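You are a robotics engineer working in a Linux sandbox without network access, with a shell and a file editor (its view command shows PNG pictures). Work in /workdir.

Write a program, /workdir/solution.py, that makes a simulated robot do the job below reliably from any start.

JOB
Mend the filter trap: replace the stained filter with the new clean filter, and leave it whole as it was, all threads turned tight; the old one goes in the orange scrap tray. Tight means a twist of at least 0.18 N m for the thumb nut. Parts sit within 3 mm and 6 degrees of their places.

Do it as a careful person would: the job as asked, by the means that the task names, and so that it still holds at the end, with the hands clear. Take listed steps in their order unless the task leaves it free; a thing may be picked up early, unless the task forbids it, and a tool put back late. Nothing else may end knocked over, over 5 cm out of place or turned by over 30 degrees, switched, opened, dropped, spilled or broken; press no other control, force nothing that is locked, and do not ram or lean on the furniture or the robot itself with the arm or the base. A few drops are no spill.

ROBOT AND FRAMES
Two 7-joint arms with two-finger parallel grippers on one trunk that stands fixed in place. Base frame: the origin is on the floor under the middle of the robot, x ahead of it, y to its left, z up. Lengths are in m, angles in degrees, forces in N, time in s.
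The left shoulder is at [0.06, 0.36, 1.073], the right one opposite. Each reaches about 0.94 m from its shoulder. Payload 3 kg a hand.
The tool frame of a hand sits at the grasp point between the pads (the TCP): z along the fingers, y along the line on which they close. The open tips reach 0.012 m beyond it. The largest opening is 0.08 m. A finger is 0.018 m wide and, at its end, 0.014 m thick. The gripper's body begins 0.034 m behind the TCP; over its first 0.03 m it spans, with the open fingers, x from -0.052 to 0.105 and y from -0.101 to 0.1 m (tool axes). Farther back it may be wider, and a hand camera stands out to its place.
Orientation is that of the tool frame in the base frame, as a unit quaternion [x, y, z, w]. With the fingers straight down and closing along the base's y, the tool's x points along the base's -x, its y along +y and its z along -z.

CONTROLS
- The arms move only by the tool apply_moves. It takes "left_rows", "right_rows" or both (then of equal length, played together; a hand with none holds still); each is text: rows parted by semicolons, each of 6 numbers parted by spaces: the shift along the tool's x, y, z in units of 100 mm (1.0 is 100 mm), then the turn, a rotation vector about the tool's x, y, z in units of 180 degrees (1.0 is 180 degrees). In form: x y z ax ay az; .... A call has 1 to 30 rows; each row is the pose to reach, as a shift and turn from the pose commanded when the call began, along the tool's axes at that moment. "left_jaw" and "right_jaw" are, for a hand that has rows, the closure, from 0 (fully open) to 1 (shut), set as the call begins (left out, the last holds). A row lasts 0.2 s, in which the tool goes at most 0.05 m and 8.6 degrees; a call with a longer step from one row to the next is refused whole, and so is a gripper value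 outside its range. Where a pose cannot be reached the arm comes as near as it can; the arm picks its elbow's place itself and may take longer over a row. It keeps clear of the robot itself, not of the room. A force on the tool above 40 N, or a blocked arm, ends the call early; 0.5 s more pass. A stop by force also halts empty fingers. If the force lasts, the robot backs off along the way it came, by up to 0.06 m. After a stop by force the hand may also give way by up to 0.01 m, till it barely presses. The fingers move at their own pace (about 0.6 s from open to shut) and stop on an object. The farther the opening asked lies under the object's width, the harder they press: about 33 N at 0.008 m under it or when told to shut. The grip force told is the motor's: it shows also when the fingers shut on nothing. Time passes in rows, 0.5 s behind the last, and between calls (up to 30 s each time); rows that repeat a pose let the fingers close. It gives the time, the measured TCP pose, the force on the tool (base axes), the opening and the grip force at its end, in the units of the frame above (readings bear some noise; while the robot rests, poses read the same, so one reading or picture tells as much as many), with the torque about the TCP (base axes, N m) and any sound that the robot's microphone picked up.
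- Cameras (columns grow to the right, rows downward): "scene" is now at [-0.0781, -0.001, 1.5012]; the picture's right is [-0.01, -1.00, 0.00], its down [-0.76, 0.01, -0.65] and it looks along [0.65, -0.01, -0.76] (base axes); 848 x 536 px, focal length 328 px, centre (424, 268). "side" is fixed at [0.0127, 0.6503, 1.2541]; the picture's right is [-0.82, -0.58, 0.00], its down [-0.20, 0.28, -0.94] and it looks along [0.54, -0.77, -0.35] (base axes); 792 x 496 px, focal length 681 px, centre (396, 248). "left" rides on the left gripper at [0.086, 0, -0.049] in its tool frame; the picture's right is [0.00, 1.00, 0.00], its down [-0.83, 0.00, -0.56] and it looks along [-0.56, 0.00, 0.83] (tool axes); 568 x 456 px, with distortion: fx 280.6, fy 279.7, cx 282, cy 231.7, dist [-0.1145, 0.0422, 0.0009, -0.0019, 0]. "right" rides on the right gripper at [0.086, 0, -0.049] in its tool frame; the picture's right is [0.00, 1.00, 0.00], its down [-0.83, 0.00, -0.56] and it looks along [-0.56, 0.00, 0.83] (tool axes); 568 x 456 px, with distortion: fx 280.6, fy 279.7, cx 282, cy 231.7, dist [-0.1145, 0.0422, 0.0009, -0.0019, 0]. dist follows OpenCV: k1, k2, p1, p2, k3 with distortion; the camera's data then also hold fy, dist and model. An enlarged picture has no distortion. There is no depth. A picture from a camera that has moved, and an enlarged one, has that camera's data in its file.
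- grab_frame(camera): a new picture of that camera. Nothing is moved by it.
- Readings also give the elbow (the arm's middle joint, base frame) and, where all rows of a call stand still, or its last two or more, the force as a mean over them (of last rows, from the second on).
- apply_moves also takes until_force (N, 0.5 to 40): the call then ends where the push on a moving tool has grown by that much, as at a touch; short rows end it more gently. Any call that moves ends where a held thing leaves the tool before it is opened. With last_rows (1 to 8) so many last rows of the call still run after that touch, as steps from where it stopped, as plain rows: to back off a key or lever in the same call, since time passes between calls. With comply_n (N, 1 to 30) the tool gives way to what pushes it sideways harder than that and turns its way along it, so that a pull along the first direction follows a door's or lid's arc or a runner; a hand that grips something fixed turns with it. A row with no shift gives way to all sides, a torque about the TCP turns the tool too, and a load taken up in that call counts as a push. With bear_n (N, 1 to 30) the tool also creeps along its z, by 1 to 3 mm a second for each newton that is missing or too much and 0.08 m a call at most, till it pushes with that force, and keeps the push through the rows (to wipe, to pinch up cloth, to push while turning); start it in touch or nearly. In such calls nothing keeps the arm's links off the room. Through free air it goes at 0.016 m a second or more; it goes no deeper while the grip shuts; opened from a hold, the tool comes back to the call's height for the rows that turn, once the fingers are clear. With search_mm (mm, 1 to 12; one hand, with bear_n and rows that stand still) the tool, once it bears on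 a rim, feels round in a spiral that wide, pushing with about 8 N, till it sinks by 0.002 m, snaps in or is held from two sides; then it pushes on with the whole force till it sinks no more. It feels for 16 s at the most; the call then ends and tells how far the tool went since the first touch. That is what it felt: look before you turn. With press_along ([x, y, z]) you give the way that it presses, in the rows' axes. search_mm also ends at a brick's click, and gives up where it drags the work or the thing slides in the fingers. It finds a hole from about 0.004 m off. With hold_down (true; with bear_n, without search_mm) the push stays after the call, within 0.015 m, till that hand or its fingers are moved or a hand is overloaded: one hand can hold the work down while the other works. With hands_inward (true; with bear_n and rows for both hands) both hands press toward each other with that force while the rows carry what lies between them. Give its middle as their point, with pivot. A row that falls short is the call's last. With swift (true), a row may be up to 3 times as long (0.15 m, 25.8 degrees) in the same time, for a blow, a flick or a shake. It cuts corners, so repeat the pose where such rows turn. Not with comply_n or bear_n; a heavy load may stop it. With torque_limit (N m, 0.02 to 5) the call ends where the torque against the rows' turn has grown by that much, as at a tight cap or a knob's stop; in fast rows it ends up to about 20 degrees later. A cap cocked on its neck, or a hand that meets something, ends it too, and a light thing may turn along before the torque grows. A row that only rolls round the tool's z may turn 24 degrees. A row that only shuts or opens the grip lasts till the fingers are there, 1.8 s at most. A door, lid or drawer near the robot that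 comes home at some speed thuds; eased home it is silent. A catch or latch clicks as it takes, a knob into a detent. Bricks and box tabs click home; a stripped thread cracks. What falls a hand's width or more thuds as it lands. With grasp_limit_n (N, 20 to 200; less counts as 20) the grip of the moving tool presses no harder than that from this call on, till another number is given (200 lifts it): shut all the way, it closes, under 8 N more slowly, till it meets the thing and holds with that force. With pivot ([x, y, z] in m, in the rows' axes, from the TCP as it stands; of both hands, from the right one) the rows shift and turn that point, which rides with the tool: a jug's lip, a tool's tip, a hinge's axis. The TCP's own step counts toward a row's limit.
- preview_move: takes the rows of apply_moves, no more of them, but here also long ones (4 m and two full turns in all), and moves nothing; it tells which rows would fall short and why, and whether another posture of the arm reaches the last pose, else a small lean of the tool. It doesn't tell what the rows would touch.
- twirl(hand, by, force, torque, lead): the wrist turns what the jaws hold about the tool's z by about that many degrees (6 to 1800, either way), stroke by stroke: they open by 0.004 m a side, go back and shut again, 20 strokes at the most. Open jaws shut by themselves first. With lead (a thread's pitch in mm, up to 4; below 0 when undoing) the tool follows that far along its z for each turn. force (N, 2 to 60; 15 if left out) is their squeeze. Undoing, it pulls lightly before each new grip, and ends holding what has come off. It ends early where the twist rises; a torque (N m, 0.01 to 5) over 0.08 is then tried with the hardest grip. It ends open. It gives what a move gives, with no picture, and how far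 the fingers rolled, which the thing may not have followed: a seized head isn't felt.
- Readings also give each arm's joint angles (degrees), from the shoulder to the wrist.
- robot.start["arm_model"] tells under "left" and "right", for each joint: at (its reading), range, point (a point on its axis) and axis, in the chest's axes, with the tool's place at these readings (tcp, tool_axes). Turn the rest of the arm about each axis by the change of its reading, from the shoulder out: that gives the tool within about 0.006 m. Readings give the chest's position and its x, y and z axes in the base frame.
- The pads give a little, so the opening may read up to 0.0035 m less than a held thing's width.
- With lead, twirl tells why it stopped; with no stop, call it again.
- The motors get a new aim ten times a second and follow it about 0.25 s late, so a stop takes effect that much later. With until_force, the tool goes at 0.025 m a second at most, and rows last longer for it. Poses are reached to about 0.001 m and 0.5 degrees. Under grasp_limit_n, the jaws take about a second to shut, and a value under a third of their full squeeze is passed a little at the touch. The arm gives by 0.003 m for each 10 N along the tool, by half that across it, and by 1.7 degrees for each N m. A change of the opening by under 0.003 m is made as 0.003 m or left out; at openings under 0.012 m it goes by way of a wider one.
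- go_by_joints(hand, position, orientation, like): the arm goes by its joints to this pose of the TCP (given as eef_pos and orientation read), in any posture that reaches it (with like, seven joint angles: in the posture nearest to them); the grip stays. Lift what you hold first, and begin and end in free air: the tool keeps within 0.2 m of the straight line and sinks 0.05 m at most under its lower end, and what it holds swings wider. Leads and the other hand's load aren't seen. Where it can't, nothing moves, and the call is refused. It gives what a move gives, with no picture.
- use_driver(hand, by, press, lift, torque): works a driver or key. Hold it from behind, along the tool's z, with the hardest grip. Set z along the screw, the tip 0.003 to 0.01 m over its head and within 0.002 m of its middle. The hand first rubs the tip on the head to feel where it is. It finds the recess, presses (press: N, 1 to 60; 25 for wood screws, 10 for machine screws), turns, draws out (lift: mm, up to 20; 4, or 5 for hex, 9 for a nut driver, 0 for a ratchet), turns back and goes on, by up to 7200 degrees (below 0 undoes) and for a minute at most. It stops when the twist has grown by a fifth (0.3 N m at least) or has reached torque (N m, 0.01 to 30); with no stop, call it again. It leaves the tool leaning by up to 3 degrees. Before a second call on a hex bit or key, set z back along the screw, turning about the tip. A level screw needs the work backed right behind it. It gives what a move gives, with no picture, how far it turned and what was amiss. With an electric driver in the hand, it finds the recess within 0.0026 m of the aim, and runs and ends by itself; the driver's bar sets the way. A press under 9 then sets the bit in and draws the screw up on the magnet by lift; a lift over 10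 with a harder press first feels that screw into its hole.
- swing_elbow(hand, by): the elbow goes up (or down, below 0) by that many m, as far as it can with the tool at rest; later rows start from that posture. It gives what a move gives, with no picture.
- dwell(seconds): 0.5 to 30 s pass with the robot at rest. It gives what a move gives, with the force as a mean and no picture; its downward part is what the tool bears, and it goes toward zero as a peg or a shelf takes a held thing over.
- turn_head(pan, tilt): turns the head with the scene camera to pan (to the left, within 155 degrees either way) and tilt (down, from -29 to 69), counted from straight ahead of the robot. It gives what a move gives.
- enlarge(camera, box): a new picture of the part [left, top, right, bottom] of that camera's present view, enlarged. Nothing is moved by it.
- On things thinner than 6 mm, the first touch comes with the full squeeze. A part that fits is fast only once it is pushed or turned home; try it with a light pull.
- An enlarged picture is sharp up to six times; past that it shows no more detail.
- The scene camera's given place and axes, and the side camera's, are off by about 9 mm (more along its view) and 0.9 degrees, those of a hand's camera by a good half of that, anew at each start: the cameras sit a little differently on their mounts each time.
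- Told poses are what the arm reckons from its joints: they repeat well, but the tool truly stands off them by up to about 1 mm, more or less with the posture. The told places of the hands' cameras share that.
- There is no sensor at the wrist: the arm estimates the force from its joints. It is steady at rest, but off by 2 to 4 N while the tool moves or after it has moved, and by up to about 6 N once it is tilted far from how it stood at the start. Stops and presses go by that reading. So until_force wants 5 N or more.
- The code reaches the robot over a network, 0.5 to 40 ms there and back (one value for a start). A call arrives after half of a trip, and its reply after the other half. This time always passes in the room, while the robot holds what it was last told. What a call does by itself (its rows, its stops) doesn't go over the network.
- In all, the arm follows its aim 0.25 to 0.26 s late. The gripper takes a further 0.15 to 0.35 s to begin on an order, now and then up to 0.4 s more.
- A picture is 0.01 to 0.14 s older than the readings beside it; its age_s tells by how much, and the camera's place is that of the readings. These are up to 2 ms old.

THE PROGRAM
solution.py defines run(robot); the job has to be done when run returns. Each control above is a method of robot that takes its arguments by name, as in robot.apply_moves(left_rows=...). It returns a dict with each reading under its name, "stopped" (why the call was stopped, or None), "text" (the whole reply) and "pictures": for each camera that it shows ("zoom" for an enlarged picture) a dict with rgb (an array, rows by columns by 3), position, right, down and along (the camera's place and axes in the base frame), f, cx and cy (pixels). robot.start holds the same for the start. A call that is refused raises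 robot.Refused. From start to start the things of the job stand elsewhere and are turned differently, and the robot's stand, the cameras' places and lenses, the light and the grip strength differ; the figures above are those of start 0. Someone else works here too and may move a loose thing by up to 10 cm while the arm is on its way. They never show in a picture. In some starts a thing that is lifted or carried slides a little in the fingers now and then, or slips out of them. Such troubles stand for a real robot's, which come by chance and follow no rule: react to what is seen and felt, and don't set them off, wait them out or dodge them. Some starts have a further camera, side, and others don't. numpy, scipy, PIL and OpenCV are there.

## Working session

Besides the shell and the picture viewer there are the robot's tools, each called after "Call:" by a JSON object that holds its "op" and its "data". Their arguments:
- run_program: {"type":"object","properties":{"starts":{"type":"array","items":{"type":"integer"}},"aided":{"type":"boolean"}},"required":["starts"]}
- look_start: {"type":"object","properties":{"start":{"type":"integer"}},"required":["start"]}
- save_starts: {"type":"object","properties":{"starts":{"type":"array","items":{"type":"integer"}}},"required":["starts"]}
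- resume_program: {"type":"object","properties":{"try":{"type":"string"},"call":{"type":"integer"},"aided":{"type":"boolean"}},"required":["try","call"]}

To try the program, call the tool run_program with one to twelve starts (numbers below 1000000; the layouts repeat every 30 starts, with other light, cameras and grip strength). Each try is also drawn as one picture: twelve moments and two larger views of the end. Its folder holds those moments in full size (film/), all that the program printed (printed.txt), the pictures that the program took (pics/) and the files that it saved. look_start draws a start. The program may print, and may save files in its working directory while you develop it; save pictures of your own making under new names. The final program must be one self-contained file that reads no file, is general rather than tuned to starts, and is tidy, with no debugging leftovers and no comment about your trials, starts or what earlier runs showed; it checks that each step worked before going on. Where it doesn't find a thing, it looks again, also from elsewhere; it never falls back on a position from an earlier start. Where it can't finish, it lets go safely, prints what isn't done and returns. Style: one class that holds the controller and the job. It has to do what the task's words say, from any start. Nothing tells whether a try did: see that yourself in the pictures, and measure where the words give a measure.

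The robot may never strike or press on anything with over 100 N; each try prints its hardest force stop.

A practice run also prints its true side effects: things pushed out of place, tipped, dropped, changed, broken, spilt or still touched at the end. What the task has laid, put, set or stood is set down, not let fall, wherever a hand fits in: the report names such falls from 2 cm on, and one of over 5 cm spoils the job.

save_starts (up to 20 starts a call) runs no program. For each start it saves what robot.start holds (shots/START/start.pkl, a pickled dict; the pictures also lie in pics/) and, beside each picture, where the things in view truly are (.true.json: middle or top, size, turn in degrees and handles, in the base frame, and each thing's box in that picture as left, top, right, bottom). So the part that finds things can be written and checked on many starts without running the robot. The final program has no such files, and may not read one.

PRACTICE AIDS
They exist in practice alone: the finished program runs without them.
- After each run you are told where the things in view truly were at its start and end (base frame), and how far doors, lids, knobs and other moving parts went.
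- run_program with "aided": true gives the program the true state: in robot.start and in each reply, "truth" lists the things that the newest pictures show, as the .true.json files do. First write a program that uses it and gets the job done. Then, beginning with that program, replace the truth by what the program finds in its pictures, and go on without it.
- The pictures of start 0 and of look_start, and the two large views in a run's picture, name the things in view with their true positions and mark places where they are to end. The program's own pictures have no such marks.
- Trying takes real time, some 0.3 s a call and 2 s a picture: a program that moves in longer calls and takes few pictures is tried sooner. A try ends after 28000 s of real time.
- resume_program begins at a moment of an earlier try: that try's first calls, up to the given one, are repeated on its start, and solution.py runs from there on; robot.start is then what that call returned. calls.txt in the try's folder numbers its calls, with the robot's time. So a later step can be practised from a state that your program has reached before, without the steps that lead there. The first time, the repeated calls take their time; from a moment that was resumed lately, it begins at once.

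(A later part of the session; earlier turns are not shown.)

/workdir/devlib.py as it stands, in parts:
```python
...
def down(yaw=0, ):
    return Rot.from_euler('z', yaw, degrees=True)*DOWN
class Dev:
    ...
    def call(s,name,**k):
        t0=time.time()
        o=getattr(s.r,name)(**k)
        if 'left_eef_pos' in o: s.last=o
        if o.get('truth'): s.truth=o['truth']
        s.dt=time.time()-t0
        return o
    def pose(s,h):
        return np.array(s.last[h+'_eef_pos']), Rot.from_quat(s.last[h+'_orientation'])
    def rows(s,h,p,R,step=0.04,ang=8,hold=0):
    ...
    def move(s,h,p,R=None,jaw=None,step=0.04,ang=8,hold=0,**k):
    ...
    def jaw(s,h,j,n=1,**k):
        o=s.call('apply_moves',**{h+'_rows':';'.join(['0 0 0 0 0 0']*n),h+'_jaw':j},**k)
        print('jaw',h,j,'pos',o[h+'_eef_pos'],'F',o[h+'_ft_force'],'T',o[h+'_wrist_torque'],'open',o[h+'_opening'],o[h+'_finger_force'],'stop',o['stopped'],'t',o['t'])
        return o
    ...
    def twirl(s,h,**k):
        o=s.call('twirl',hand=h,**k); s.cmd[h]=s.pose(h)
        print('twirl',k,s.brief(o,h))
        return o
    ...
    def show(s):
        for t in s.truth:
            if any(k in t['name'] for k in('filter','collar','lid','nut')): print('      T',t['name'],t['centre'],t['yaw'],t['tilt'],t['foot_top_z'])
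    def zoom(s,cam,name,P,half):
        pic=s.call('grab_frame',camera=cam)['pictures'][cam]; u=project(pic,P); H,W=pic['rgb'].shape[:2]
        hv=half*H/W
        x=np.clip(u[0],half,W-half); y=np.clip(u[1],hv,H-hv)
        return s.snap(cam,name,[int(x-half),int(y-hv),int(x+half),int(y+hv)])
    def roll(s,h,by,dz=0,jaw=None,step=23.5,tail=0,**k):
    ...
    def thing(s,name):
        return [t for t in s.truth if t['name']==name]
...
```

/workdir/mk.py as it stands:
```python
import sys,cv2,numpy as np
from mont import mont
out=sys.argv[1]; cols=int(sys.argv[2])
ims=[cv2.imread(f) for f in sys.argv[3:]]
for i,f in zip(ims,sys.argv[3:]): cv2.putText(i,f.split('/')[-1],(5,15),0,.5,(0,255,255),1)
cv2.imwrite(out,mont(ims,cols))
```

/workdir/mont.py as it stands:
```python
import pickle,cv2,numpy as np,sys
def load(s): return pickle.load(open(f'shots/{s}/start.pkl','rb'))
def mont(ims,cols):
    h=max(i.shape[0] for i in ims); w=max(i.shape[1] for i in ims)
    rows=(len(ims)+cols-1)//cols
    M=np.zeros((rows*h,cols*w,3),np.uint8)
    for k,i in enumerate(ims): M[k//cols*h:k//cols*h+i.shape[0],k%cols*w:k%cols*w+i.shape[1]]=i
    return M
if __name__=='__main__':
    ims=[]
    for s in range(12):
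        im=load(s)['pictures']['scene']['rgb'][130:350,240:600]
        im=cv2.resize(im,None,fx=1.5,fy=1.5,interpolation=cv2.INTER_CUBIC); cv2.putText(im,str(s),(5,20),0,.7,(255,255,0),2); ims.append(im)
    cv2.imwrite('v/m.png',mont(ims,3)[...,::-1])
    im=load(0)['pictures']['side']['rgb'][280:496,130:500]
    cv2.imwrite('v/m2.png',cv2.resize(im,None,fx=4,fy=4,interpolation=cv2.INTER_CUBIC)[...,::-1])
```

Call:
{"op": "resume_program", "data": {"try": "006_start0", "call": 121, "aided": true}}

```text
start 0: the program ran to its end; ended at 268 s after 71 calls; force stops 0; side effects: trap nut is still touched; picture: runs/007_start0/film.png
truly, at the start (base frame, m): clean filter middle [0.47, 0.057, 0.769], turned -167.0 degrees; red collar middle [0.57, 0.05, 0.803], turned -90.0 degrees; trap lid middle [0.57, 0.05, 0.825], turned -90.0 degrees; thumb nut middle [0.57, 0.1, 0.826], turned -90.0 degrees; thumb nut middle [0.57, 0.0, 0.826], turned -90.0 degrees; orange scrap tray top [0.488, -0.13, 0.764], turned 81.0 degrees; bench scale tare button middle [0.674, 0.265, 0.779], slid to -0.0 (shut 0.0, open 0.002); bench scale middle [0.76, 0.32, 0.769], turned -90.0 degrees; scrap tray middle [0.488, -0.13, 0.774], turned 81.0 degrees; cleaning spray trigger middle [0.99, -0.179, 0.94], turned to -0.0 degrees (shut 0.0, open 20.0); batch card middle [0.71, 0.12, 0.761], turned -86.0 degrees; sponge middle [0.83, -0.14, 0.776]; vaporiser core middle [0.708, 0.513, 0.772], turned -86.0 degrees
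truly, at the end (base frame, m): red collar middle [0.57, 0.05, 0.803], turned -90.0 degrees; trap lid middle [0.571, 0.05, 0.825], turned -90.0 degrees; thumb nut middle [0.57, 0.1, 0.831], turned -63.0 degrees; thumb nut middle [0.44, 0.22, 0.768], turned -157.0 degrees; stained filter middle [0.488, -0.13, 0.773], turned -90.0 degrees; orange scrap tray top [0.488, -0.13, 0.764], turned 81.0 degrees; batch card middle [0.71, 0.12, 0.761], turned -86.0 degrees; bench scale tare button middle [0.674, 0.265, 0.779], slid to -0.0 (shut 0.0, open 0.002); scrap tray middle [0.488, -0.13, 0.774], turned 81.0 degrees; rubber stamp middle [0.83, 0.12, 0.799], turned -90.0 degrees; ink pad middle [0.835, 0.0, 0.768], turned -90.0 degrees; bench scale middle [0.76, 0.32, 0.769], turned -90.0 degrees; sponge middle [0.83, -0.14, 0.776]; cleaning spray trigger middle [0.99, -0.179, 0.94], turned to -0.0 degrees (shut 0.0, open 20.0); bench brush middle [0.99, 0.085, 0.786], turned -90.0 degrees; vaporiser core middle [0.708, 0.513, 0.772], turned -86.0 degrees
truly, parts that move: bench scale tare button slides from 0 (shut) to 2 (open) mm: -0 at the start, -0 to -0 on the way, -0 at the end; cleaning spray trigger turns from 0 (shut) to 20 (open) degrees: -0 at the start, -0 to -0 on the way, -0 at the end
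0.832] err [-0.2 -0.1  6.9] [-0.11  0.    0.  ] F [-0.3, -1.6, 2.5] T [0.18, -0.01, -0.22] open 0.0236 33.3 stop stopped in row 6 (left hand): the force on the tool changed by as much as was asked; the commanded pose now lies on the row's line, as far along as the tool got t 261.2 dt 2.7
snap n1 (496, 792, 3) dt 0.7
      T clean filter [0.571, 0.05, 0.799] -167.0 0 [0.79, 0.808]
      T red collar [0.57, 0.05, 0.803] -90.0 0 [0.796, 0.81]
      T trap lid [0.571, 0.05, 0.825] -90.0 0 [0.81, 0.84]
      T thumb nut [0.57, 0.1, 0.832] -158.0 0 [0.824, 0.84]
      T thumb nut [0.44, 0.22, 0.768] -157.0 0 [0.76, 0.776]
      T stained filter [0.488, -0.13, 0.773] -90.0 0 [0.764, 0.782]
roll -60 0 None pos [0.57   0.1    0.8391] err [0.2 0.1 0.2] [-0.14 -0.02  0.  ] F [0.4, -0.8, 0.4] T [0.06, 0.11, -0.22] open 0.025 32.1 q [31.7, 25.0, -4.5, 122.5, 4.0, 32.6, 84.2] stop None t 263.1 dt 2.3
snap n2 (496, 792, 3) dt 0.8
      T clean filter [0.571, 0.05, 0.799] -167.0 0 [0.79, 0.808]
      T red collar [0.57, 0.05, 0.803] -90.0 0 [0.796, 0.81]
      T trap lid [0.571, 0.05, 0.825] -90.0 0 [0.81, 0.84]
      T thumb nut [0.57, 0.1, 0.832] -155.0 0 [0.824, 0.84]
      T thumb nut [0.44, 0.22, 0.768] -157.0 0 [0.76, 0.776]
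      T stained filter [0.488, -0.13, 0.773] -90.0 0 [0.764, 0.782]
roll 270 0.00075 1 pos [0.5696 0.1001 0.8384] err [-0.2     0.2015  0.25  ] [0.03 0.14 0.57] F [-0.2, 0.3, 0.5] T [0.17, -0.27, -0.24] open 0.0248 31.2 q [-16.8, 34.5, 43.6, 120.4, -37.6, 39.6, -157.3] stop None t 266.5 dt 4.0
snap n3 (496, 792, 3) dt 0.8
      T clean filter [0.571, 0.05, 0.799] -167.0 0 [0.79, 0.808]
      T red collar [0.57, 0.05, 0.803] -90.0 0 [0.796, 0.81]
      T trap lid [0.571, 0.05, 0.825] -90.0 0 [0.81, 0.84]
      T thumb nut [0.57, 0.1, 0.831] -63.0 0 [0.823, 0.839]
      T thumb nut [0.44, 0.22, 0.768] -157.0 0 [0.76, 0.776]
      T stained filter [0.488, -0.13, 0.773] -90.0 0 [0.764, 0.782]
move left [0.5698 0.0999 0.8422] err [-0.2     0.2015 -3.75  ] [0.03 0.14 0.09] F [2.9, -2.5, -8.8] T [0.22, -0.3, -0.16] open 0.0248 31.4 stop None t 267.5 dt 1.0
snap n4 (496, 792, 3) dt 0.6
      T clean filter [0.571, 0.05, 0.799] -167.0 0 [0.79, 0.808]
      T red collar [0.57, 0.05, 0.803] -90.0 0 [0.796, 0.81]
      T trap lid [0.571, 0.05, 0.825] -90.0 0 [0.81, 0.84]
      T thumb nut [0.57, 0.1, 0.831] -63.0 0 [0.823, 0.839]
      T thumb nut [0.44, 0.22, 0.768] -157.0 0 [0.76, 0.776]
      T stained filter [0.488, -0.13, 0.773] -90.0 0 [0.764, 0.782]
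```

```bash
cd /workdir; R=runs/007_start0; grep -E "^(jaw|move)" $R/printed.txt | grep -E "jaw|stopped" | cut -c1-200; tail -22 $R/calls.txt | tr '\n' ';'; python3 mk.py v/m.png 4 $R/fa.png $R/fb.png $R/f1.png $R/ca.png $R/c1.png $R/la.png $R/l1.png $R/na.png;  python3 mk.py v/m2.png 2 $R/n1.png $R/n2.png $R/n3.png $R/n4.png
```

```text
jaw left 1 pos [0.47, 0.0575, 0.7809] F [0.3, 0.0, 2.4] T [0.17, -0.03, -0.19] open 0.0426 18.2 stop None t 211.8
move left [0.57  0.05  0.807] err [0.6 0.  3.7] [ 0.16  0.   -0.16] F [1.2, 0.6, 3.8] T [0.06, 0.1, -0.04] open 0.0426 18.1 stop stopped in row 7 (left hand): the force on the tool changed by as much 
jaw left 0.3 pos [0.5707, 0.05, 0.8107] F [1.4, 0.6, 3.5] T [0.04, 0.14, -0.03] open 0.0556 0.1 stop None t 218.5
jaw left 1 pos [0.6214, -0.1006, 0.7741] F [-1.1, 0.6, 4.3] T [0.07, 0.0, -0.17] open 0.0577 20.7 stop None t 225.2
move left [0.57  0.05  0.807] err [0.  0.3 3. ] [ 0.08 -0.08 -0.16] F [-0.6, 0.8, 2.7] T [0.13, -0.03, -0.12] open 0.0577 20.6 stop stopped in row 10 (left hand): the force on the tool changed by as m
jaw left 0.1 pos [0.57, 0.0503, 0.81] F [-0.4, 0.7, 2.4] T [0.13, -0.02, -0.11] open 0.0718 0.0 stop None t 232.7
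jaw left 1 pos [0.4392, 0.3496, 0.7826] F [0.4, -0.7, 2.2] T [0.23, 0.01, -0.33] open 0.0214 32.9 stop None t 240.4
jaw left 0.5 pos [0.5696, 0.0499, 0.8325] F [0.2, 0.1, 2.4] T [0.17, 0.01, -0.19] open 0.0404 0.1 stop None t 249.2
jaw left 1 pos [0.4397, 0.1491, 0.7745] F [0.2, -1.0, 2.0] T [0.27, -0.07, -0.21] open 0.0236 33.3 stop None t 255.7
move left [0.57  0.1   0.832] err [-0.2 -0.1  6.9] [-0.11  0.    0.  ] F [-0.3, -1.6, 2.5] T [0.18, -0.01, -0.22] open 0.0236 33.3 stop stopped in row 6 (left hand): the force on the tool changed by a
171 252.7 s apply_moves;172 252.7 s grab_frame;173 252.7 s enlarge;174 254.1 s apply_moves;175 255.7 s apply_moves;176 257.0 s apply_moves;177 257.0 s grab_frame;178 257.1 s enlarge;179 258.6 s apply_moves;180 259.5 s apply_moves;181 261.2 s apply_moves;182 261.2 s grab_frame;183 261.2 s enlarge;184 263.1 s apply_moves;185 263.1 s grab_frame;186 263.1 s enlarge;187 266.5 s apply_moves;188 266.5 s grab_frame;189 266.5 s enlarge;190 267.5 s apply_moves;191 267.5 s grab_frame;192 267.6 s enlarge;
```

View /workdir/v/m.png

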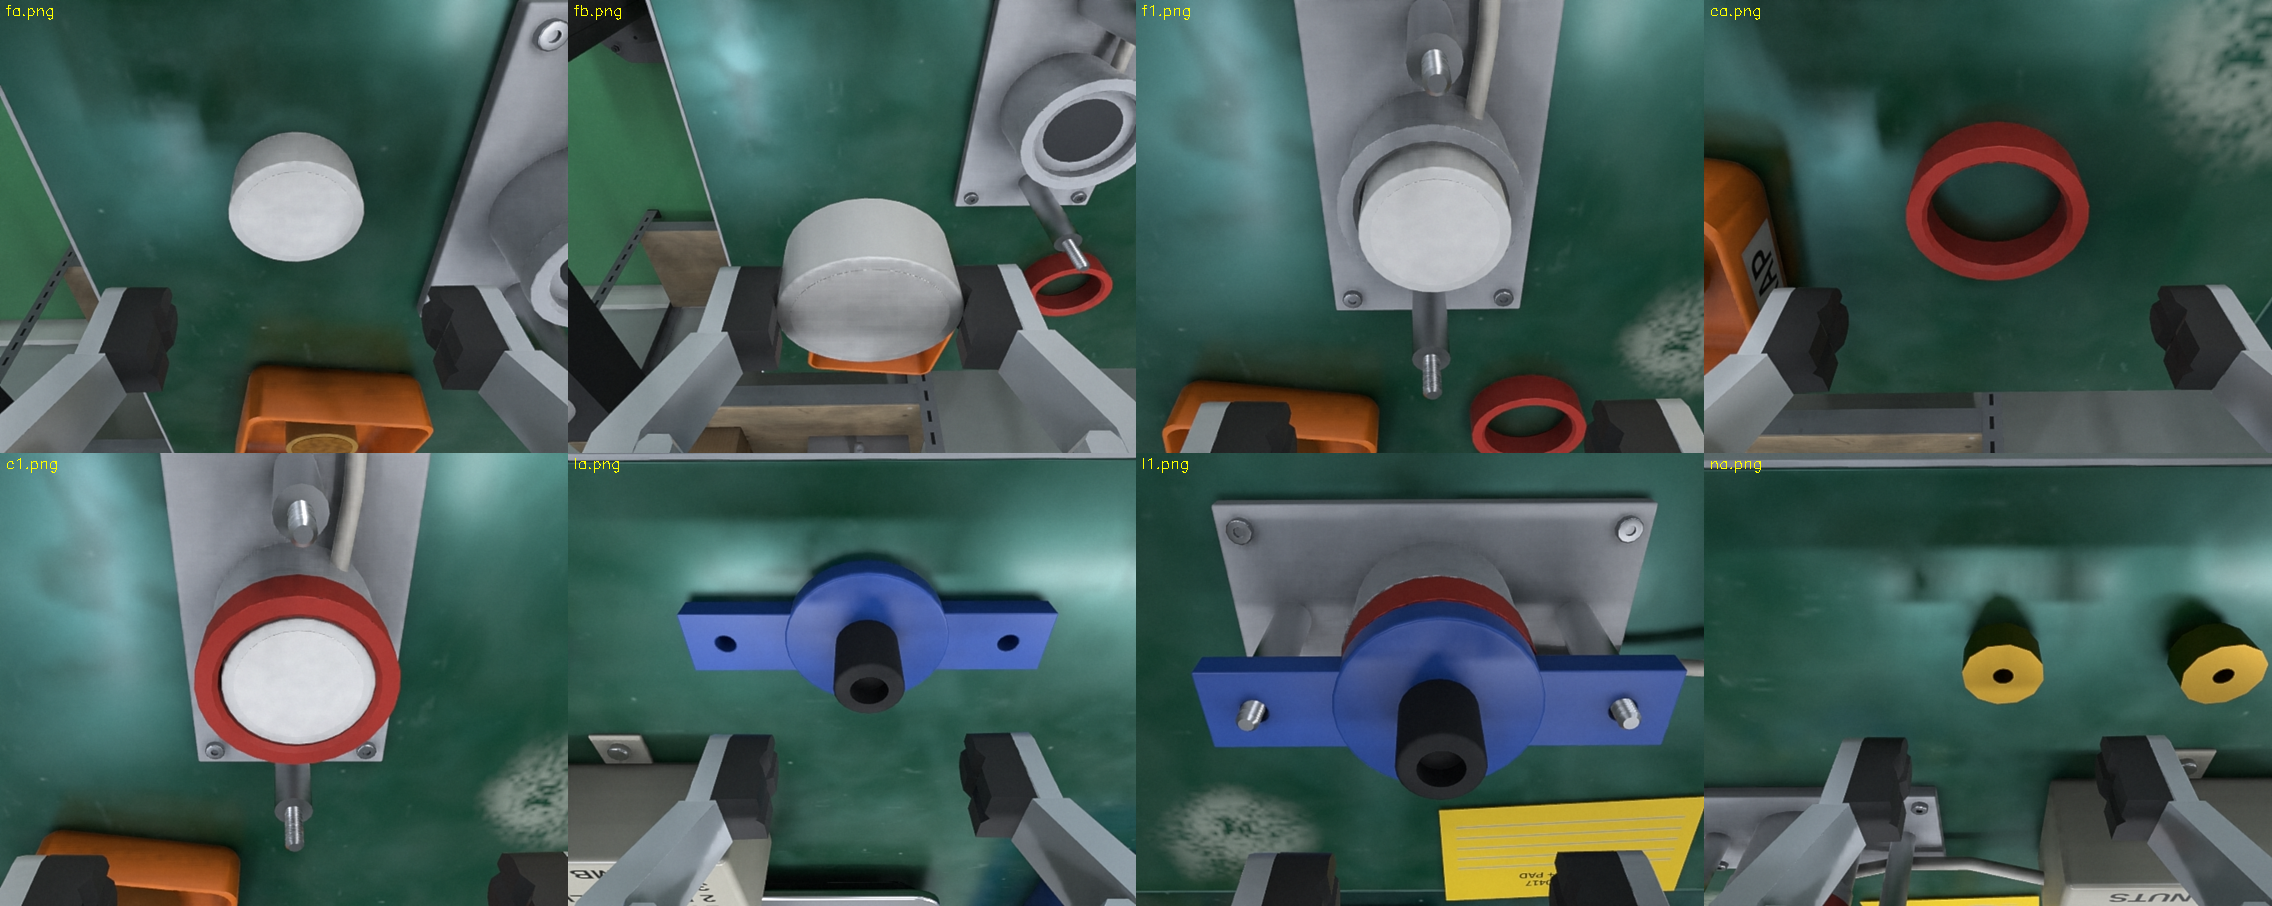

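View /workdir/v/m2.png

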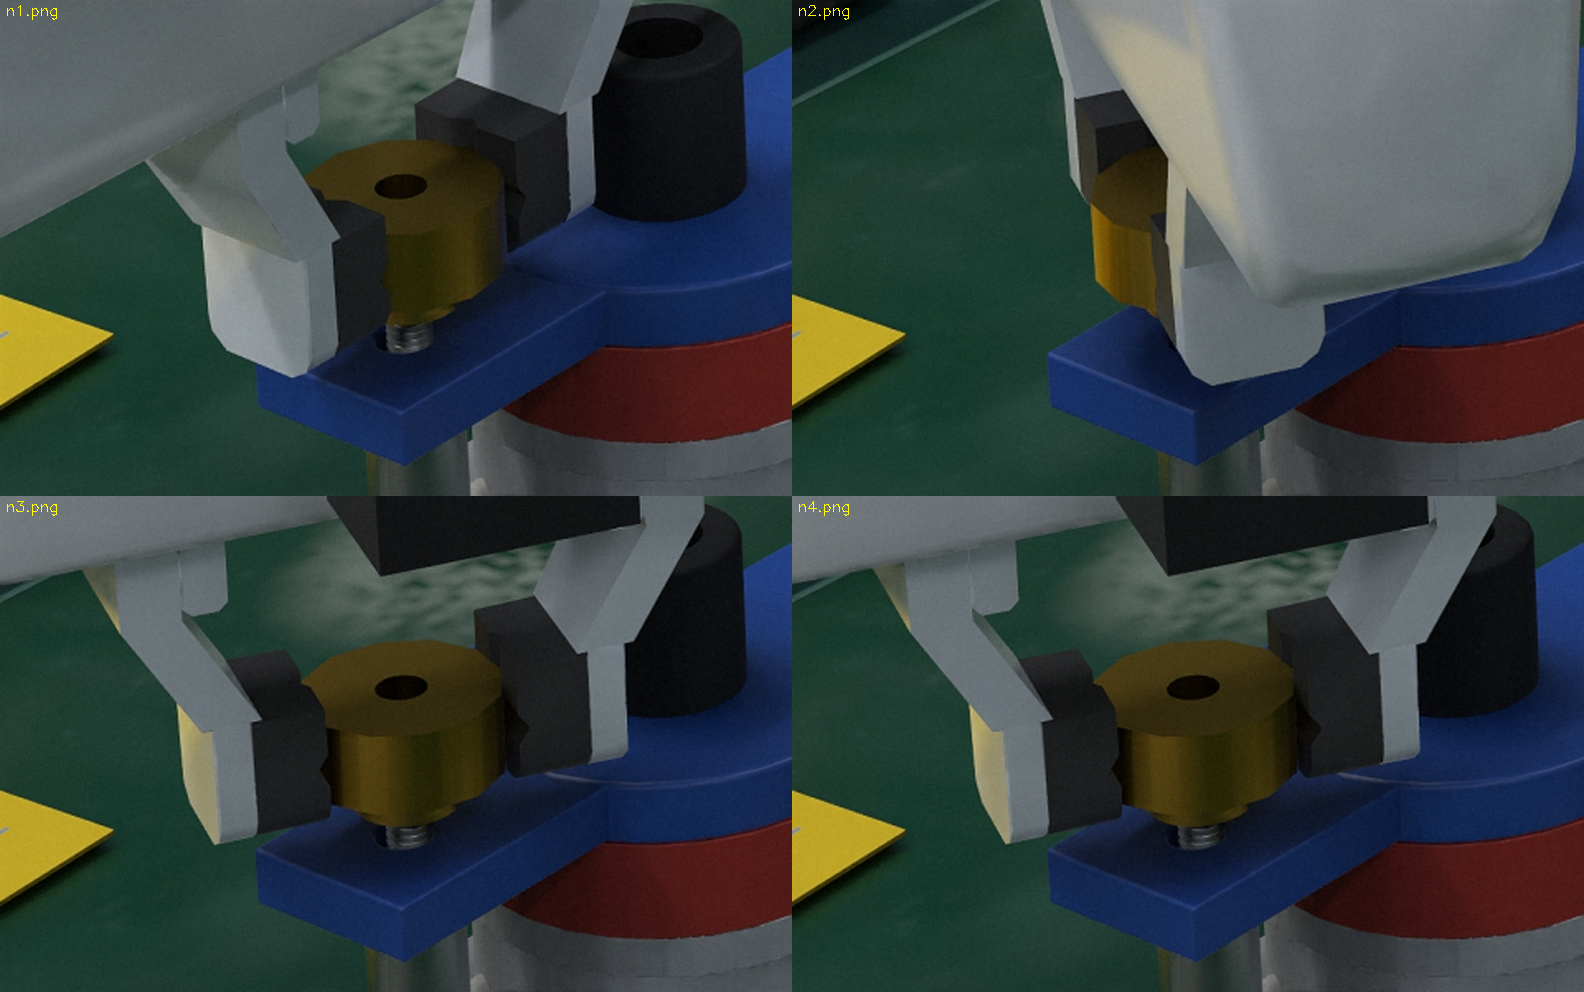

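```bash
cd /workdir; cat > exp.py <<'E'
def run(robot):
    d=Dev(robot); L='left'; D=down(0)
    n=np.array([0.57,0.10,0.838])
    d.cmd[L]=(n,down(-210))
    def nut():
        d.call('grab_frame',camera='left')
        t=[t for t in d.thing('thumb nut') if t['centre'][0]>0.5][0]; print('        NUT',t['centre'],t['yaw'],t['tilt'])
    for i in range(6):
        d.roll(L,-270,jaw=0.55)
        d.roll(L,270,0.00075,jaw=1,tail=1); nut()
    d.roll(L,-270,jaw=0.55)
    d.jaw(L,1)
    d.roll(L,160,0.0004,tail=1); nut()
    d.roll(L,-160,jaw=0.55)
    d.jaw(L,1)
    for i in range(25):
        o=d.roll(L,10,tail=1); nut()
        if 'sound' in o['text']: print(o['text'])
    d.jaw(L,0.55)
    d.zoom('side','n4',n,40); d.show()
E
cat devlib.py exp.py > solution.py
```

```text
(no output)
```

Call:
{"op": "resume_program", "data": {"try": "007_start0", "call": 187, "aided": true}}

```text
start 0: the program ran to its end; ended at 348 s after 77 calls; force stops 0; side effects: none; picture: runs/008_start0/film.png
truly, at the start (base frame, m): clean filter middle [0.47, 0.057, 0.769], turned -167.0 degrees; red collar middle [0.57, 0.05, 0.803], turned -90.0 degrees; trap lid middle [0.57, 0.05, 0.825], turned -90.0 degrees; thumb nut middle [0.57, 0.1, 0.826], turned -90.0 degrees; thumb nut middle [0.57, 0.0, 0.826], turned -90.0 degrees; orange scrap tray top [0.488, -0.13, 0.764], turned 81.0 degrees; bench scale tare button middle [0.674, 0.265, 0.779], slid to -0.0 (shut 0.0, open 0.002); bench scale middle [0.76, 0.32, 0.769], turned -90.0 degrees; scrap tray middle [0.488, -0.13, 0.774], turned 81.0 degrees; cleaning spray trigger middle [0.99, -0.179, 0.94], turned to -0.0 degrees (shut 0.0, open 20.0); batch card middle [0.71, 0.12, 0.761], turned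 -86.0 degrees; sponge middle [0.83, -0.14, 0.776]; vaporiser core middle [0.708, 0.513, 0.772], turned -86.0 degrees
truly, at the end (base frame, m): red collar middle [0.57, 0.05, 0.803], turned -90.0 degrees; trap lid middle [0.571, 0.05, 0.825], turned -90.0 degrees; thumb nut middle [0.57, 0.1, 0.826], turned 164.0 degrees; thumb nut middle [0.44, 0.22, 0.768], turned -157.0 degrees; stained filter middle [0.488, -0.13, 0.773], turned -90.0 degrees; orange scrap tray top [0.488, -0.13, 0.764], turned 81.0 degrees; batch card middle [0.71, 0.12, 0.761], turned -86.0 degrees; bench scale tare button middle [0.674, 0.265, 0.779], slid to -0.0 (shut 0.0, open 0.002); scrap tray middle [0.488, -0.13, 0.774], turned 81.0 degrees; rubber stamp middle [0.83, 0.12, 0.799], turned -90.0 degrees; ink pad middle [0.835, 0.0, 0.768], turned -90.0 degrees; bench scale middle [0.76, 0.32, 0.769], turned -90.0 degrees; sponge middle [0.83, -0.14, 0.776]; cleaning spray trigger middle [0.99, -0.179, 0.94], turned to -0.0 degrees (shut 0.0, open 20.0); bench brush middle [0.99, 0.085, 0.786], turned -90.0 degrees; vaporiser core middle [0.708, 0.513, 0.772], turned -86.0 degrees
truly, parts that move: bench scale tare button slides from 0 (shut) to 2 (open) mm: -0 at the start, -0 to -0 on the way, -0 at the end; cleaning spray trigger turns from 0 (shut) to 20 (open) degrees: -0 at the start, -0 to -0 on the way, -0 at the end
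35] err [ 0.  -0.2  0.4] [-0.1  -0.06  1.02] F [4.5, 1.1, 0.5] T [0.13, 0.02, 0.02] open 0.0236 32.7 q [-0.2, 28.7, 26.5, 121.6, -22.4, 34.2, -76.8] stop None t 339.4 dt 1.4
        NUT [0.57, 0.1, 0.826] 174.0 0
roll 10 0 None pos [0.5699 0.0996 0.8335] err [-0.1 -0.4  0.4] [-0.1  -0.05  0.82] F [3.4, -0.9, -0.5] T [0.12, -0.32, 0.27] open 0.0238 33.8 q [-2.1, 29.2, 28.4, 121.6, -24.1, 34.5, -85.8] stop None t 340.3 dt 1.5
        NUT [0.57, 0.1, 0.826] 165.0 0
roll 10 0 None pos [0.5691 0.0992 0.8335] err [-0.9 -0.8  0.4] [-0.11 -0.04  0.71] F [2.2, -0.2, 3.0] T [0.25, 0.28, 0.15] open 0.025 32.6 q [-3.9, 29.7, 30.3, 121.5, -25.8, 34.9, -94.7] stop None t 341.4 dt 1.4
        NUT [0.57, 0.1, 0.826] 165.0 0
roll 10 0 None pos [0.5692 0.0993 0.8336] err [-0.8 -0.7  0.5] [0.   0.   0.38] F [3.3, -1.9, -0.2] T [0.13, 0.1, -0.16] open 0.0253 33.0 q [-5.7, 30.3, 32.1, 121.3, -27.5, 35.5, -103.8] stop None t 342.4 dt 1.7
        NUT [0.57, 0.1, 0.826] 165.0 0
roll 10 0 None pos [0.569  0.0994 0.8336] err [-1.  -0.6  0.5] [ 0.02 -0.11  0.28] F [2.3, -1.0, 1.4] T [-0.14, -0.16, -0.2] open 0.025 33.0 q [-7.5, 30.9, 33.9, 121.2, -29.3, 35.9, -112.8] stop None t 343.4 dt 1.3
        NUT [0.57, 0.1, 0.826] 165.0 0
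roll 10 0 None pos [0.5688 0.0996 0.8336] err [-1.2 -0.4  0.5] [ 0.01 -0.11 -0.24] F [0.5, 0.6, 1.2] T [-0.1, -0.03, -0.54] open 0.0238 33.0 q [-9.3, 31.6, 35.7, 121.1, -31.1, 36.5, -122.1] stop None t 344.5 dt 1.9
        NUT [0.57, 0.1, 0.826] 165.0 0
roll 10 0 None pos [0.5689 0.0997 0.8337] err [-1.1 -0.3  0.6] [0.11 0.23 0.57] F [-2.0, 0.9, 1.4] T [0.14, -0.01, 0.13] open 0.0242 33.1 q [-11.0, 32.4, 37.6, 120.7, -32.3, 37.5, -130.7] stop None t 345.4 dt 1.3
        NUT [0.57, 0.1, 0.826] 164.0 0
roll 10 0 None pos [0.5692 0.0998 0.8337] err [-0.8 -0.2  0.6] [0.02 0.23 0.24] F [-0.6, 1.0, 3.1] T [0.02, -0.03, -0.14] open 0.0252 32.6 q [-12.7, 33.1, 39.3, 120.6, -34.2, 37.9, -139.7] stop None t 347.1 dt 2.8
        NUT [0.57, 0.1, 0.826] 164.0 0
jaw left 0.55 pos [0.5695, 0.0999, 0.833] F [0.1, -0.2, 1.2] T [0.2, 0.0, -0.13] open 0.0362 0.2 stop None t 348.3
snap n4 (496, 792, 3) dt 0.7
      T clean filter [0.571, 0.05, 0.799] -167.0 0 [0.79, 0.808]
      T red collar [0.57, 0.05, 0.803] -90.0 0 [0.796, 0.81]
      T trap lid [0.571, 0.05, 0.825] -90.0 0 [0.81, 0.84]
      T thumb nut [0.57, 0.1, 0.826] 164.0 0 [0.818, 0.834]
      T thumb nut [0.44, 0.22, 0.768] -157.0 0 [0.76, 0.776]
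      T stained filter [0.488, -0.13, 0.773] -90.0 0 [0.764, 0.782]
```

```bash
cd /workdir; R=runs/008_start0; cat $R/printed.txt | sed 's/q \[[^]]*\]//; s/pos \[[^]]*\]//; s/stop None//' | paste -sd' ' | sed 's/ roll/\nroll/g; s/ jaw/\njaw/g; s/  */ /g' | cut -c1-220;  cat $R/calls.txt | sed -n '186,216p' | tr '\n' ';'
```

```text
roll -270 0 0.55 err [-0.3 -0.5 0.2] [-0.41 0.03 0.41] F [-0.1, -0.1, 0.3] T [-0.01, 0.21, -0.26] open 0.0358 0.0 t 270.0 dt 2.5
roll 270 0.00075 1 err [-0.5 -0.2 0.55] [ 0. 0. -0.02] F [0.8, 0.2, -0.4] T [0.18, 0.21, -0.1] open 0.0236 32.5 t 273.7 dt 6.1 NUT [0.57, 0.1, 0.831] 38.0 0
roll -270 0 0.55 err [-0.5 -0.2 0.25] [-0.26 -0.02 0.41] F [-0.2, 0.0, 0.9] T [0.1, 0.06, -0.29] open 0.0356 0.0 t 277.3 dt 2.7
roll 270 0.00075 1 err [ 0.1 -0.3 0.1] [ 0. 0. -0.27] F [3.5, 0.6, 1.8] T [0.12, -0.03, -0.2] open 0.0236 33.0 t 281.0 dt 6.3 NUT [0.57, 0.1, 0.83] 128.0 0
roll -270 0 0.55 err [-0.9 -0.4 0. ] [-0.26 -0.02 0.83] F [1.2, 0.8, 1.2] T [0.19, 0.21, -0.05] open 0.0356 0.0 t 284.6 dt 3.2
roll 270 0.00075 1 err [ 0.1 -0.4 0.45] [0.14 0.08 0.2 ] F [0.7, 1.4, 2.4] T [0.13, -0.08, -0.23] open 0.0236 32.9 t 288.3 dt 6.8 NUT [0.57, 0.1, 0.829] -142.0 0
roll -270 0 0.55 err [-0.7 -0.2 0.05] [-0.26 -0.02 0.51] F [0.6, 1.6, 1.0] T [0.07, -0.04, -0.11] open 0.0356 0.0 t 291.7 dt 2.5
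roll 270 0.00075 1 err [ 0.3 -0.5 0.2] [ 0.11 -0.03 -0.27] F [2.5, 0.4, 2.4] T [-0.17, -0.02, -0.19] open 0.0236 33.2 t 295.4 dt 5.4 NUT [0.57, 0.1, 0.828] -53.0 0
roll -270 0 0.55 err [-0.8 -1.3 -0.1] [0. 0. 0.16] F [0.9, -0.4, 0.3] T [0.14, -0.03, -0.24] open 0.0356 0.1 t 299.0 dt 2.4
roll 270 0.00075 1 err [ 0.1 -0.4 0.35] [ 0.14 0.08 -0.13] F [-0.5, 0.7, -0.4] T [0.22, 0.02, -0.06] open 0.0236 33.5 t 302.9 dt 7.5 NUT [0.57, 0.1, 0.828] 37.0 0
roll -270 0 0.55 err [-0.4 -0.4 -0.05] [-0.06 0.1 0.67] F [0.7, -0.2, -0.4] T [0.13, 0.02, -0.28] open 0.0356 0.1 t 306.5 dt 2.0
roll 270 0.00075 1 err [ 0.1 -0.4 -0.3] [ 0.08 -0.14 -0.38] F [3.5, -0.4, 1.7] T [0.42, 0.05, -0.32] open 0.0236 33.2 t 310.2 dt 5.1 NUT [0.57, 0.1, 0.827] 127.0 0
roll -270 0 0.55 err [-0.4 0.3 0.2] [-0.04 -0.16 0.51] F [0.4, 0.6, 0.7] T [0.08, 0.03, -0.35] open 0.0356 0.1 t 313.8 dt 2.9
jaw left 1 F [0.3, 0.6, 0.6] T [-0.04, -0.01, -0.23] open 0.0236 33.3 t 315.3
roll 160 0.0004 None err [-0.1 -0.5 0.1] [ 0.09 0.07 -0.14] F [-0.9, 1.1, 1.9] T [0.07, -0.01, -0.29] open 0.0236 33.0 t 317.4 dt 4.5 NUT [0.57, 0.1, 0.826] -33.0 0
roll -160 0 0.55 err [-0.3 -0.7 -0.2] [-0.31 0.08 0.51] F [0.5, 0.1, 2.5] T [0.15, 0.11, -0.23] open 0.0356 0.0 t 320.2 dt 2.6
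jaw left 1 F [1.8, 0.0, 2.2] T [0.26, 0.25, -0.17] open 0.0253 32.8 t 321.3
roll 10 0 None err [-0.4 -0.7 -0.2] [-0.3 0.11 0.05] F [-0.8, -0.1, 1.2] T [0.31, 0.05, -0.24] open 0.0253 33.5 t 322.2 dt 1.6 NUT [0.57, 0.1, 0.826] -43.0 0
roll 10 0 None err [-0.4 -0.6 -0.2] [-0.29 0.14 0.13] F [1.1, 0.0, 1.7] T [0.19, 0.12, -0.15] open 0.0253 33.3 t 323.2 dt 1.7 NUT [0.57, 0.1, 0.826] -53.0 0
roll 10 0 None err [-0.4 -0.6 -0.2] [-0.17 0.19 0.27] F [1.4, 1.1, 0.8] T [0.23, 0.23, -0.15] open 0.0253 32.3 t 324.1 dt 1.3 NUT [0.57, 0.1, 0.826] -63.0 0
roll 10 0 None err [-0.5 -0.5 -0.3] [-0.15 0.21 0.28] F [-0.5, 0.8, 0.3] T [0.13, 0.16, -0.21] open 0.0253 32.9 t 325.1 dt 1.8 NUT [0.57, 0.1, 0.826] -73.0 0
roll 10 0 None err [-0.5 -0.4 -0.3] [-0.13 0.22 0.21] F [0.5, 0.2, 0.8] T [0.27, 0.06, -0.14] open 0.0253 32.9 t 326.1 dt 1.8 NUT [0.57, 0.1, 0.826] -83.0 0
roll 10 0 None err [-0.5 -0.4 -0.3] [-0.11 0.34 -0.11] F [0.7, 1.0, -0.3] T [0.18, 0.11, -0.19] open 0.0253 33.0 t 327.1 dt 1.8 NUT [0.57, 0.1, 0.826] -93.0 0
roll 10 0 None err [-0.5 -0.3 -0.3] [-0.08 0.35 0.24] F [0.8, 1.1, -0.4] T [0.14, -0.07, -0.32] open 0.0253 32.8 t 328.0 dt 1.7 NUT [0.57, 0.1, 0.826] -103.0 0
roll 10 0 None err [-0.5 -0.2 -0.4] [-0.05 0.36 0.3 ] F [0.3, 0.6, 1.3] T [0.27, -0.08, -0.24] open 0.0253 33.3 t 329.0 dt 1.3 NUT [0.57, 0.1, 0.826] -113.0 0
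roll 10 0 None err [-0.4 -0.2 -0.4] [ 0.09 0.33 -0.13] F [0.2, 1.0, 1.4] T [0.15, -0.19, -0.18] open 0.0253 32.8 t 329.9 dt 1.5 NUT [0.57, 0.1, 0.826] -123.0 0
roll 10 0 None err [-0.3 -0.1 -0.4] [0.12 0.32 0.12] F [0.3, 1.5, 0.8] T [0.09, -0.21, -0.17] open 0.0253 33.6 t 330.9 dt 1.6 NUT [0.57, 0.1, 0.826] -133.0 0
roll 10 0 None err [-0.2 0. -0.4] [-0.16 0.2 0.1 ] F [-0.5, 0.2, 1.7] T [0.05, -0.06, -0.14] open 0.0253 32.7 t 331.9 dt 1.3 NUT [0.57, 0.1, 0.826] -143.0 0
roll 10 0 None err [-0.2 0. -0.5] [-0.04 0.16 -0. ] F [-0.1, -0.2, 2.1] T [0.06, -0.15, -0.12] open 0.0253 33.3 t 332.8 dt 1.5 NUT [0.57, 0.1, 0.826] -153.0 0
roll 10 0 None err [-0.1 0. -0.5] [-0.03 0.16 0.11] F [0.8, 0.2, 1.0] T [0.19, -0.11, -0.17] open 0.0253 33.1 t 334.6 dt 2.2 NUT [0.57, 0.1, 0.826] -163.0 0
roll 10 0 None err [ 0. 0.1 -0.5] [-0.09 0.07 0.3 ] F [0.9, -1.5, 1.9] T [0.34, -0.27, -0.1] open 0.0253 32.9 t 335.5 dt 1.3 NUT [0.57, 0.1, 0.826] -173.0 0
roll 10 0 None err [ 0. 0.1 -0.3] [0.16 0. 0.65] F [1.5, 3.4, 0.4] T [0.11, -0.08, 0.0] open 0.0253 33.2 t 336.5 dt 0.9 NUT [0.57, 0.1, 0.826] -178.0 0
roll 10 0 None err [0.1 0. 0.1] [0. 0. 0.02] F [3.5, 0.5, 1.0] T [0.06, 0.0, -0.09] open 0.0248 32.6 t 337.4 dt 1.7 NUT [0.57, 0.1, 0.826] -178.0 0
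roll 10 0 None err [-0.1 -0.2 0.4] [0. 0. 0.05] F [3.0, 1.9, 1.5] T [0.24, 0.1, -0.37] open 0.0238 33.3 t 338.4 dt 1.6 NUT [0.57, 0.1, 0.826] -178.0 0
roll 10 0 None err [ 0. -0.2 0.4] [-0.1 -0.06 1.02] F [4.5, 1.1, 0.5] T [0.13, 0.02, 0.02] open 0.0236 32.7 t 339.4 dt 1.4 NUT [0.57, 0.1, 0.826] 174.0 0
roll 10 0 None err [-0.1 -0.4 0.4] [-0.1 -0.05 0.82] F [3.4, -0.9, -0.5] T [0.12, -0.32, 0.27] open 0.0238 33.8 t 340.3 dt 1.5 NUT [0.57, 0.1, 0.826] 165.0 0
roll 10 0 None err [-0.9 -0.8 0.4] [-0.11 -0.04 0.71] F [2.2, -0.2, 3.0] T [0.25, 0.28, 0.15] open 0.025 32.6 t 341.4 dt 1.4 NUT [0.57, 0.1, 0.826] 165.0 0
roll 10 0 None err [-0.8 -0.7 0.5] [0. 0. 0.38] F [3.3, -1.9, -0.2] T [0.13, 0.1, -0.16] open 0.0253 33.0 t 342.4 dt 1.7 NUT [0.57, 0.1, 0.826] 165.0 0
roll 10 0 None err [-1. -0.6 0.5] [ 0.02 -0.11 0.28] F [2.3, -1.0, 1.4] T [-0.14, -0.16, -0.2] open 0.025 33.0 t 343.4 dt 1.3 NUT [0.57, 0.1, 0.826] 165.0 0
roll 10 0 None err [-1.2 -0.4 0.5] [ 0.01 -0.11 -0.24] F [0.5, 0.6, 1.2] T [-0.1, -0.03, -0.54] open 0.0238 33.0 t 344.5 dt 1.9 NUT [0.57, 0.1, 0.826] 165.0 0
roll 10 0 None err [-1.1 -0.3 0.6] [0.11 0.23 0.57] F [-2.0, 0.9, 1.4] T [0.14, -0.01, 0.13] open 0.0242 33.1 t 345.4 dt 1.3 NUT [0.57, 0.1, 0.826] 164.0 0
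roll 10 0 None err [-0.8 -0.2 0.6] [0.02 0.23 0.24] F [-0.6, 1.0, 3.1] T [0.02, -0.03, -0.14] open 0.0252 32.6 t 347.1 dt 2.8 NUT [0.57, 0.1, 0.826] 164.0 0
jaw left 0.55 F [0.1, -0.2, 1.2] T [0.2, 0.0, -0.13] open 0.0362 0.2 t 348.3 snap n4 (496, 792, 3) dt 0.7 T clean filter [0.571, 0.05, 0.799] -167.0 0 [0.79, 0.808] T red collar [0.57, 0.05, 0.803] -90.0 0 [0.796, 0.81] 
186 263.1 s enlarge;187 266.5 s apply_moves;188 270.0 s apply_moves;189 273.7 s apply_moves;190 273.8 s grab_frame;191 277.3 s apply_moves;192 281.0 s apply_moves;193 281.1 s grab_frame;194 284.6 s apply_moves;195 288.3 s apply_moves;196 288.4 s grab_frame;197 291.7 s apply_moves;198 295.4 s apply_moves;199 295.4 s grab_frame;200 299.0 s apply_moves;201 302.9 s apply_moves;202 302.9 s grab_frame;203 306.5 s apply_moves;204 310.2 s apply_moves;205 310.2 s grab_frame;206 313.8 s apply_moves;207 315.3 s apply_moves;208 317.4 s apply_moves;209 317.5 s grab_frame;210 320.2 s apply_moves;211 321.3 s apply_moves;212 322.2 s apply_moves;213 322.2 s grab_frame;214 323.2 s apply_moves;215 323.2 s grab_frame;216 324.1 s apply_moves;
```

```bash
cd /workdir; python3 - <<'E'
s=open('devlib.py').read()
s=s.replace("        s.dt=time.time()-t0\n","""        s.dt=time.time()-t0
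        new=set(o)-s.keys
        if new: print('NEWKEYS',{k:o[k] for k in new if k not in('truth','pictures','text')}); s.keys|=new
""")
s=s.replace("s.n=0;","s.n=0; s.keys=set(robot.start);")
open('devlib.py','w').write(s)
E
cat > exp.py <<'E'
def run(robot):
    d=Dev(robot); L='left'; D=down(0)
    n=np.array([0.57,0.10,0.8332])
    d.cmd[L]=(n,down(-100))
    def nut():
        d.call('grab_frame',camera='left')
        t=[t for t in d.thing('thumb nut') if t['centre'][0]>0.5][0]; print('        NUT',t['centre'],t['yaw'],t['tilt'])
    d.roll(L,-100,jaw=0.55)
    for tq in (None,0.18,0.25,0.35,0.5,1.0):
        k={'torque':tq} if tq else {}
        o=d.twirl(L,by=360,lead=1,force=30,**k); nut()
        d.move(L,n,down(0))
    d.zoom('side','n4',n,40); d.show()
    d.jaw(L,1)
    for i in range(12):
        d.roll(L,-3,tail=1); nut()
E
cat devlib.py exp.py > solution.py
```

```text
(no output)
```

Call:
{"op": "resume_program", "data": {"try": "008_start0", "call": 208, "aided": true}}

```text
start 0: the program ran to its end; ended at 480 s after 46 calls; force stops 0; side effects: trap nut is still touched; picture: runs/009_start0/film.png
truly, at the start (base frame, m): clean filter middle [0.47, 0.057, 0.769], turned -167.0 degrees; red collar middle [0.57, 0.05, 0.803], turned -90.0 degrees; trap lid middle [0.57, 0.05, 0.825], turned -90.0 degrees; thumb nut middle [0.57, 0.1, 0.826], turned -90.0 degrees; thumb nut middle [0.57, 0.0, 0.826], turned -90.0 degrees; orange scrap tray top [0.488, -0.13, 0.764], turned 81.0 degrees; bench scale tare button middle [0.674, 0.265, 0.779], slid to -0.0 (shut 0.0, open 0.002); bench scale middle [0.76, 0.32, 0.769], turned -90.0 degrees; scrap tray middle [0.488, -0.13, 0.774], turned 81.0 degrees; cleaning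 spray trigger middle [0.99, -0.179, 0.94], turned to -0.0 degrees (shut 0.0, open 20.0); batch card middle [0.71, 0.12, 0.761], turned -86.0 degrees; sponge middle [0.83, -0.14, 0.776]; vaporiser core middle [0.708, 0.513, 0.772], turned -86.0 degrees
truly, at the end (base frame, m): red collar middle [0.57, 0.05, 0.803], turned -90.0 degrees; trap lid middle [0.571, 0.05, 0.825], turned -90.0 degrees; thumb nut middle [0.57, 0.1, 0.826], turned 164.0 degrees; thumb nut middle [0.44, 0.22, 0.768], turned -157.0 degrees; stained filter middle [0.488, -0.13, 0.773], turned -90.0 degrees; orange scrap tray top [0.488, -0.13, 0.764], turned 81.0 degrees; batch card middle [0.71, 0.12, 0.761], turned -86.0 degrees; bench scale tare button middle [0.674, 0.265, 0.779], slid to -0.0 (shut 0.0, open 0.002); scrap tray middle [0.488, -0.13, 0.774], turned 81.0 degrees; rubber stamp middle [0.83, 0.12, 0.799], turned -90.0 degrees; ink pad middle [0.835, 0.0, 0.768], turned -90.0 degrees; bench scale middle [0.76, 0.32, 0.769], turned -90.0 degrees; sponge middle [0.83, -0.14, 0.776]; cleaning spray trigger middle [0.99, -0.179, 0.94], turned to -0.0 degrees (shut 0.0, open 20.0); bench brush middle [0.99, 0.085, 0.786], turned -90.0 degrees; vaporiser core middle [0.708, 0.513, 0.772], turned -86.0 degrees
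truly, parts that move: bench scale tare button slides from 0 (shut) to 2 (open) mm: -0 at the start, -0 to -0 on the way, -0 at the end; cleaning spray trigger turns from 0 (shut) to 20 (open) degrees: -0 at the start, -0 to -0 on the way, -0 at the end
0 0
roll -3 0 None pos [0.5698 0.0996 0.8333] err [-0.2 -0.4  0.1] [ 0.    0.   -0.62] F [-1.2, 1.4, 2.5] T [0.07, 0.11, -0.56] open 0.024 33.4 q [23.5, 25.6, 3.4, 122.5, -2.8, 32.0, 37.4] stop None t 470.8 dt 1.8
        NUT [0.57, 0.1, 0.826] 162.0 0
roll -3 0 None pos [0.5697 0.0996 0.8333] err [-0.3 -0.4  0.1] [ 0.01 -0.11 -0.29] F [1.8, -1.2, 0.2] T [0.32, 0.21, -0.39] open 0.0244 33.3 q [24.2, 25.6, 2.8, 122.5, -2.3, 31.9, 40.4] stop None t 471.8 dt 1.9
        NUT [0.57, 0.1, 0.826] 162.0 0
roll -3 0 None pos [0.5698 0.0996 0.8333] err [-0.2 -0.4  0.1] [ 0.01 -0.11 -0.52] F [4.2, -2.3, 1.4] T [0.15, 0.17, -0.33] open 0.0246 33.0 q [24.7, 25.6, 2.3, 122.5, -1.9, 31.9, 42.9] stop None t 472.7 dt 1.5
        NUT [0.57, 0.1, 0.826] 162.0 0
roll -3 0 None pos [0.5696 0.0995 0.8333] err [-0.4 -0.5  0.1] [ 0.02 -0.11 -0.28] F [1.1, -0.4, 2.4] T [0.4, 0.2, -0.38] open 0.025 33.2 q [25.4, 25.6, 1.7, 122.5, -1.5, 31.8, 45.8] stop None t 473.7 dt 1.7
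        NUT [0.57, 0.1, 0.826] 163.0 0
roll -3 0 None pos [0.5701 0.0996 0.8333] err [ 0.1 -0.4  0.1] [ 0.02 -0.11 -0.61] F [-1.1, 1.9, 1.8] T [0.21, 0.18, -0.39] open 0.0251 32.1 q [25.9, 25.6, 1.2, 122.4, -1.0, 31.9, 48.2] stop None t 474.7 dt 1.2
        NUT [0.57, 0.1, 0.826] 163.0 0
roll -3 0 None pos [0.5702 0.0997 0.8333] err [ 0.2 -0.3  0.1] [ 0.02 -0.11 -0.1 ] F [2.3, -1.3, 1.7] T [0.11, 0.03, -0.35] open 0.0252 33.3 q [26.5, 25.6, 0.5, 122.4, -0.6, 31.9, 51.4] stop None t 475.6 dt 1.6
        NUT [0.57, 0.1, 0.826] 163.0 0
roll -3 0 None pos [0.57   0.0996 0.8333] err [ 0.  -0.4  0.1] [ 0.03 -0.11 -0.18] F [-1.5, 2.7, 4.1] T [0.15, 0.09, -0.2] open 0.0253 33.3 q [27.1, 25.6, -0.1, 122.5, -0.1, 31.9, 54.0] stop None t 476.6 dt 1.6
        NUT [0.57, 0.1, 0.826] 163.0 0
roll -3 0 None pos [0.5699 0.0995 0.8334] err [-0.1 -0.5  0.2] [ 0.06 -0.22 -0.2 ] F [-1.0, 0.6, 0.2] T [0.0, 0.02, -0.07] open 0.0253 33.0 q [27.7, 25.6, -0.6, 122.5, 0.3, 31.9, 56.8] stop None t 477.6 dt 1.5
        NUT [0.57, 0.1, 0.826] 163.0 0
roll -3 0 None pos [0.5701 0.0996 0.8334] err [ 0.1 -0.4  0.2] [-0.03  0.11 -0.01] F [0.7, -0.5, 1.9] T [0.09, -0.06, -0.21] open 0.0252 32.9 q [28.1, 25.6, -1.0, 122.3, 1.0, 32.1, 59.3] stop None t 478.5 dt 1.4
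        NUT [0.57, 0.1, 0.826] 164.0 0
roll -3 0 None pos [0.57   0.0996 0.8334] err [ 0.  -0.4  0.2] [-0.04  0.11 -0.11] F [2.3, -1.4, 0.5] T [0.34, 0.22, -0.34] open 0.0251 33.0 q [28.7, 25.6, -1.6, 122.4, 1.5, 32.1, 61.9] stop None t 479.5 dt 1.5
        NUT [0.57, 0.1, 0.826] 164.0 0
```

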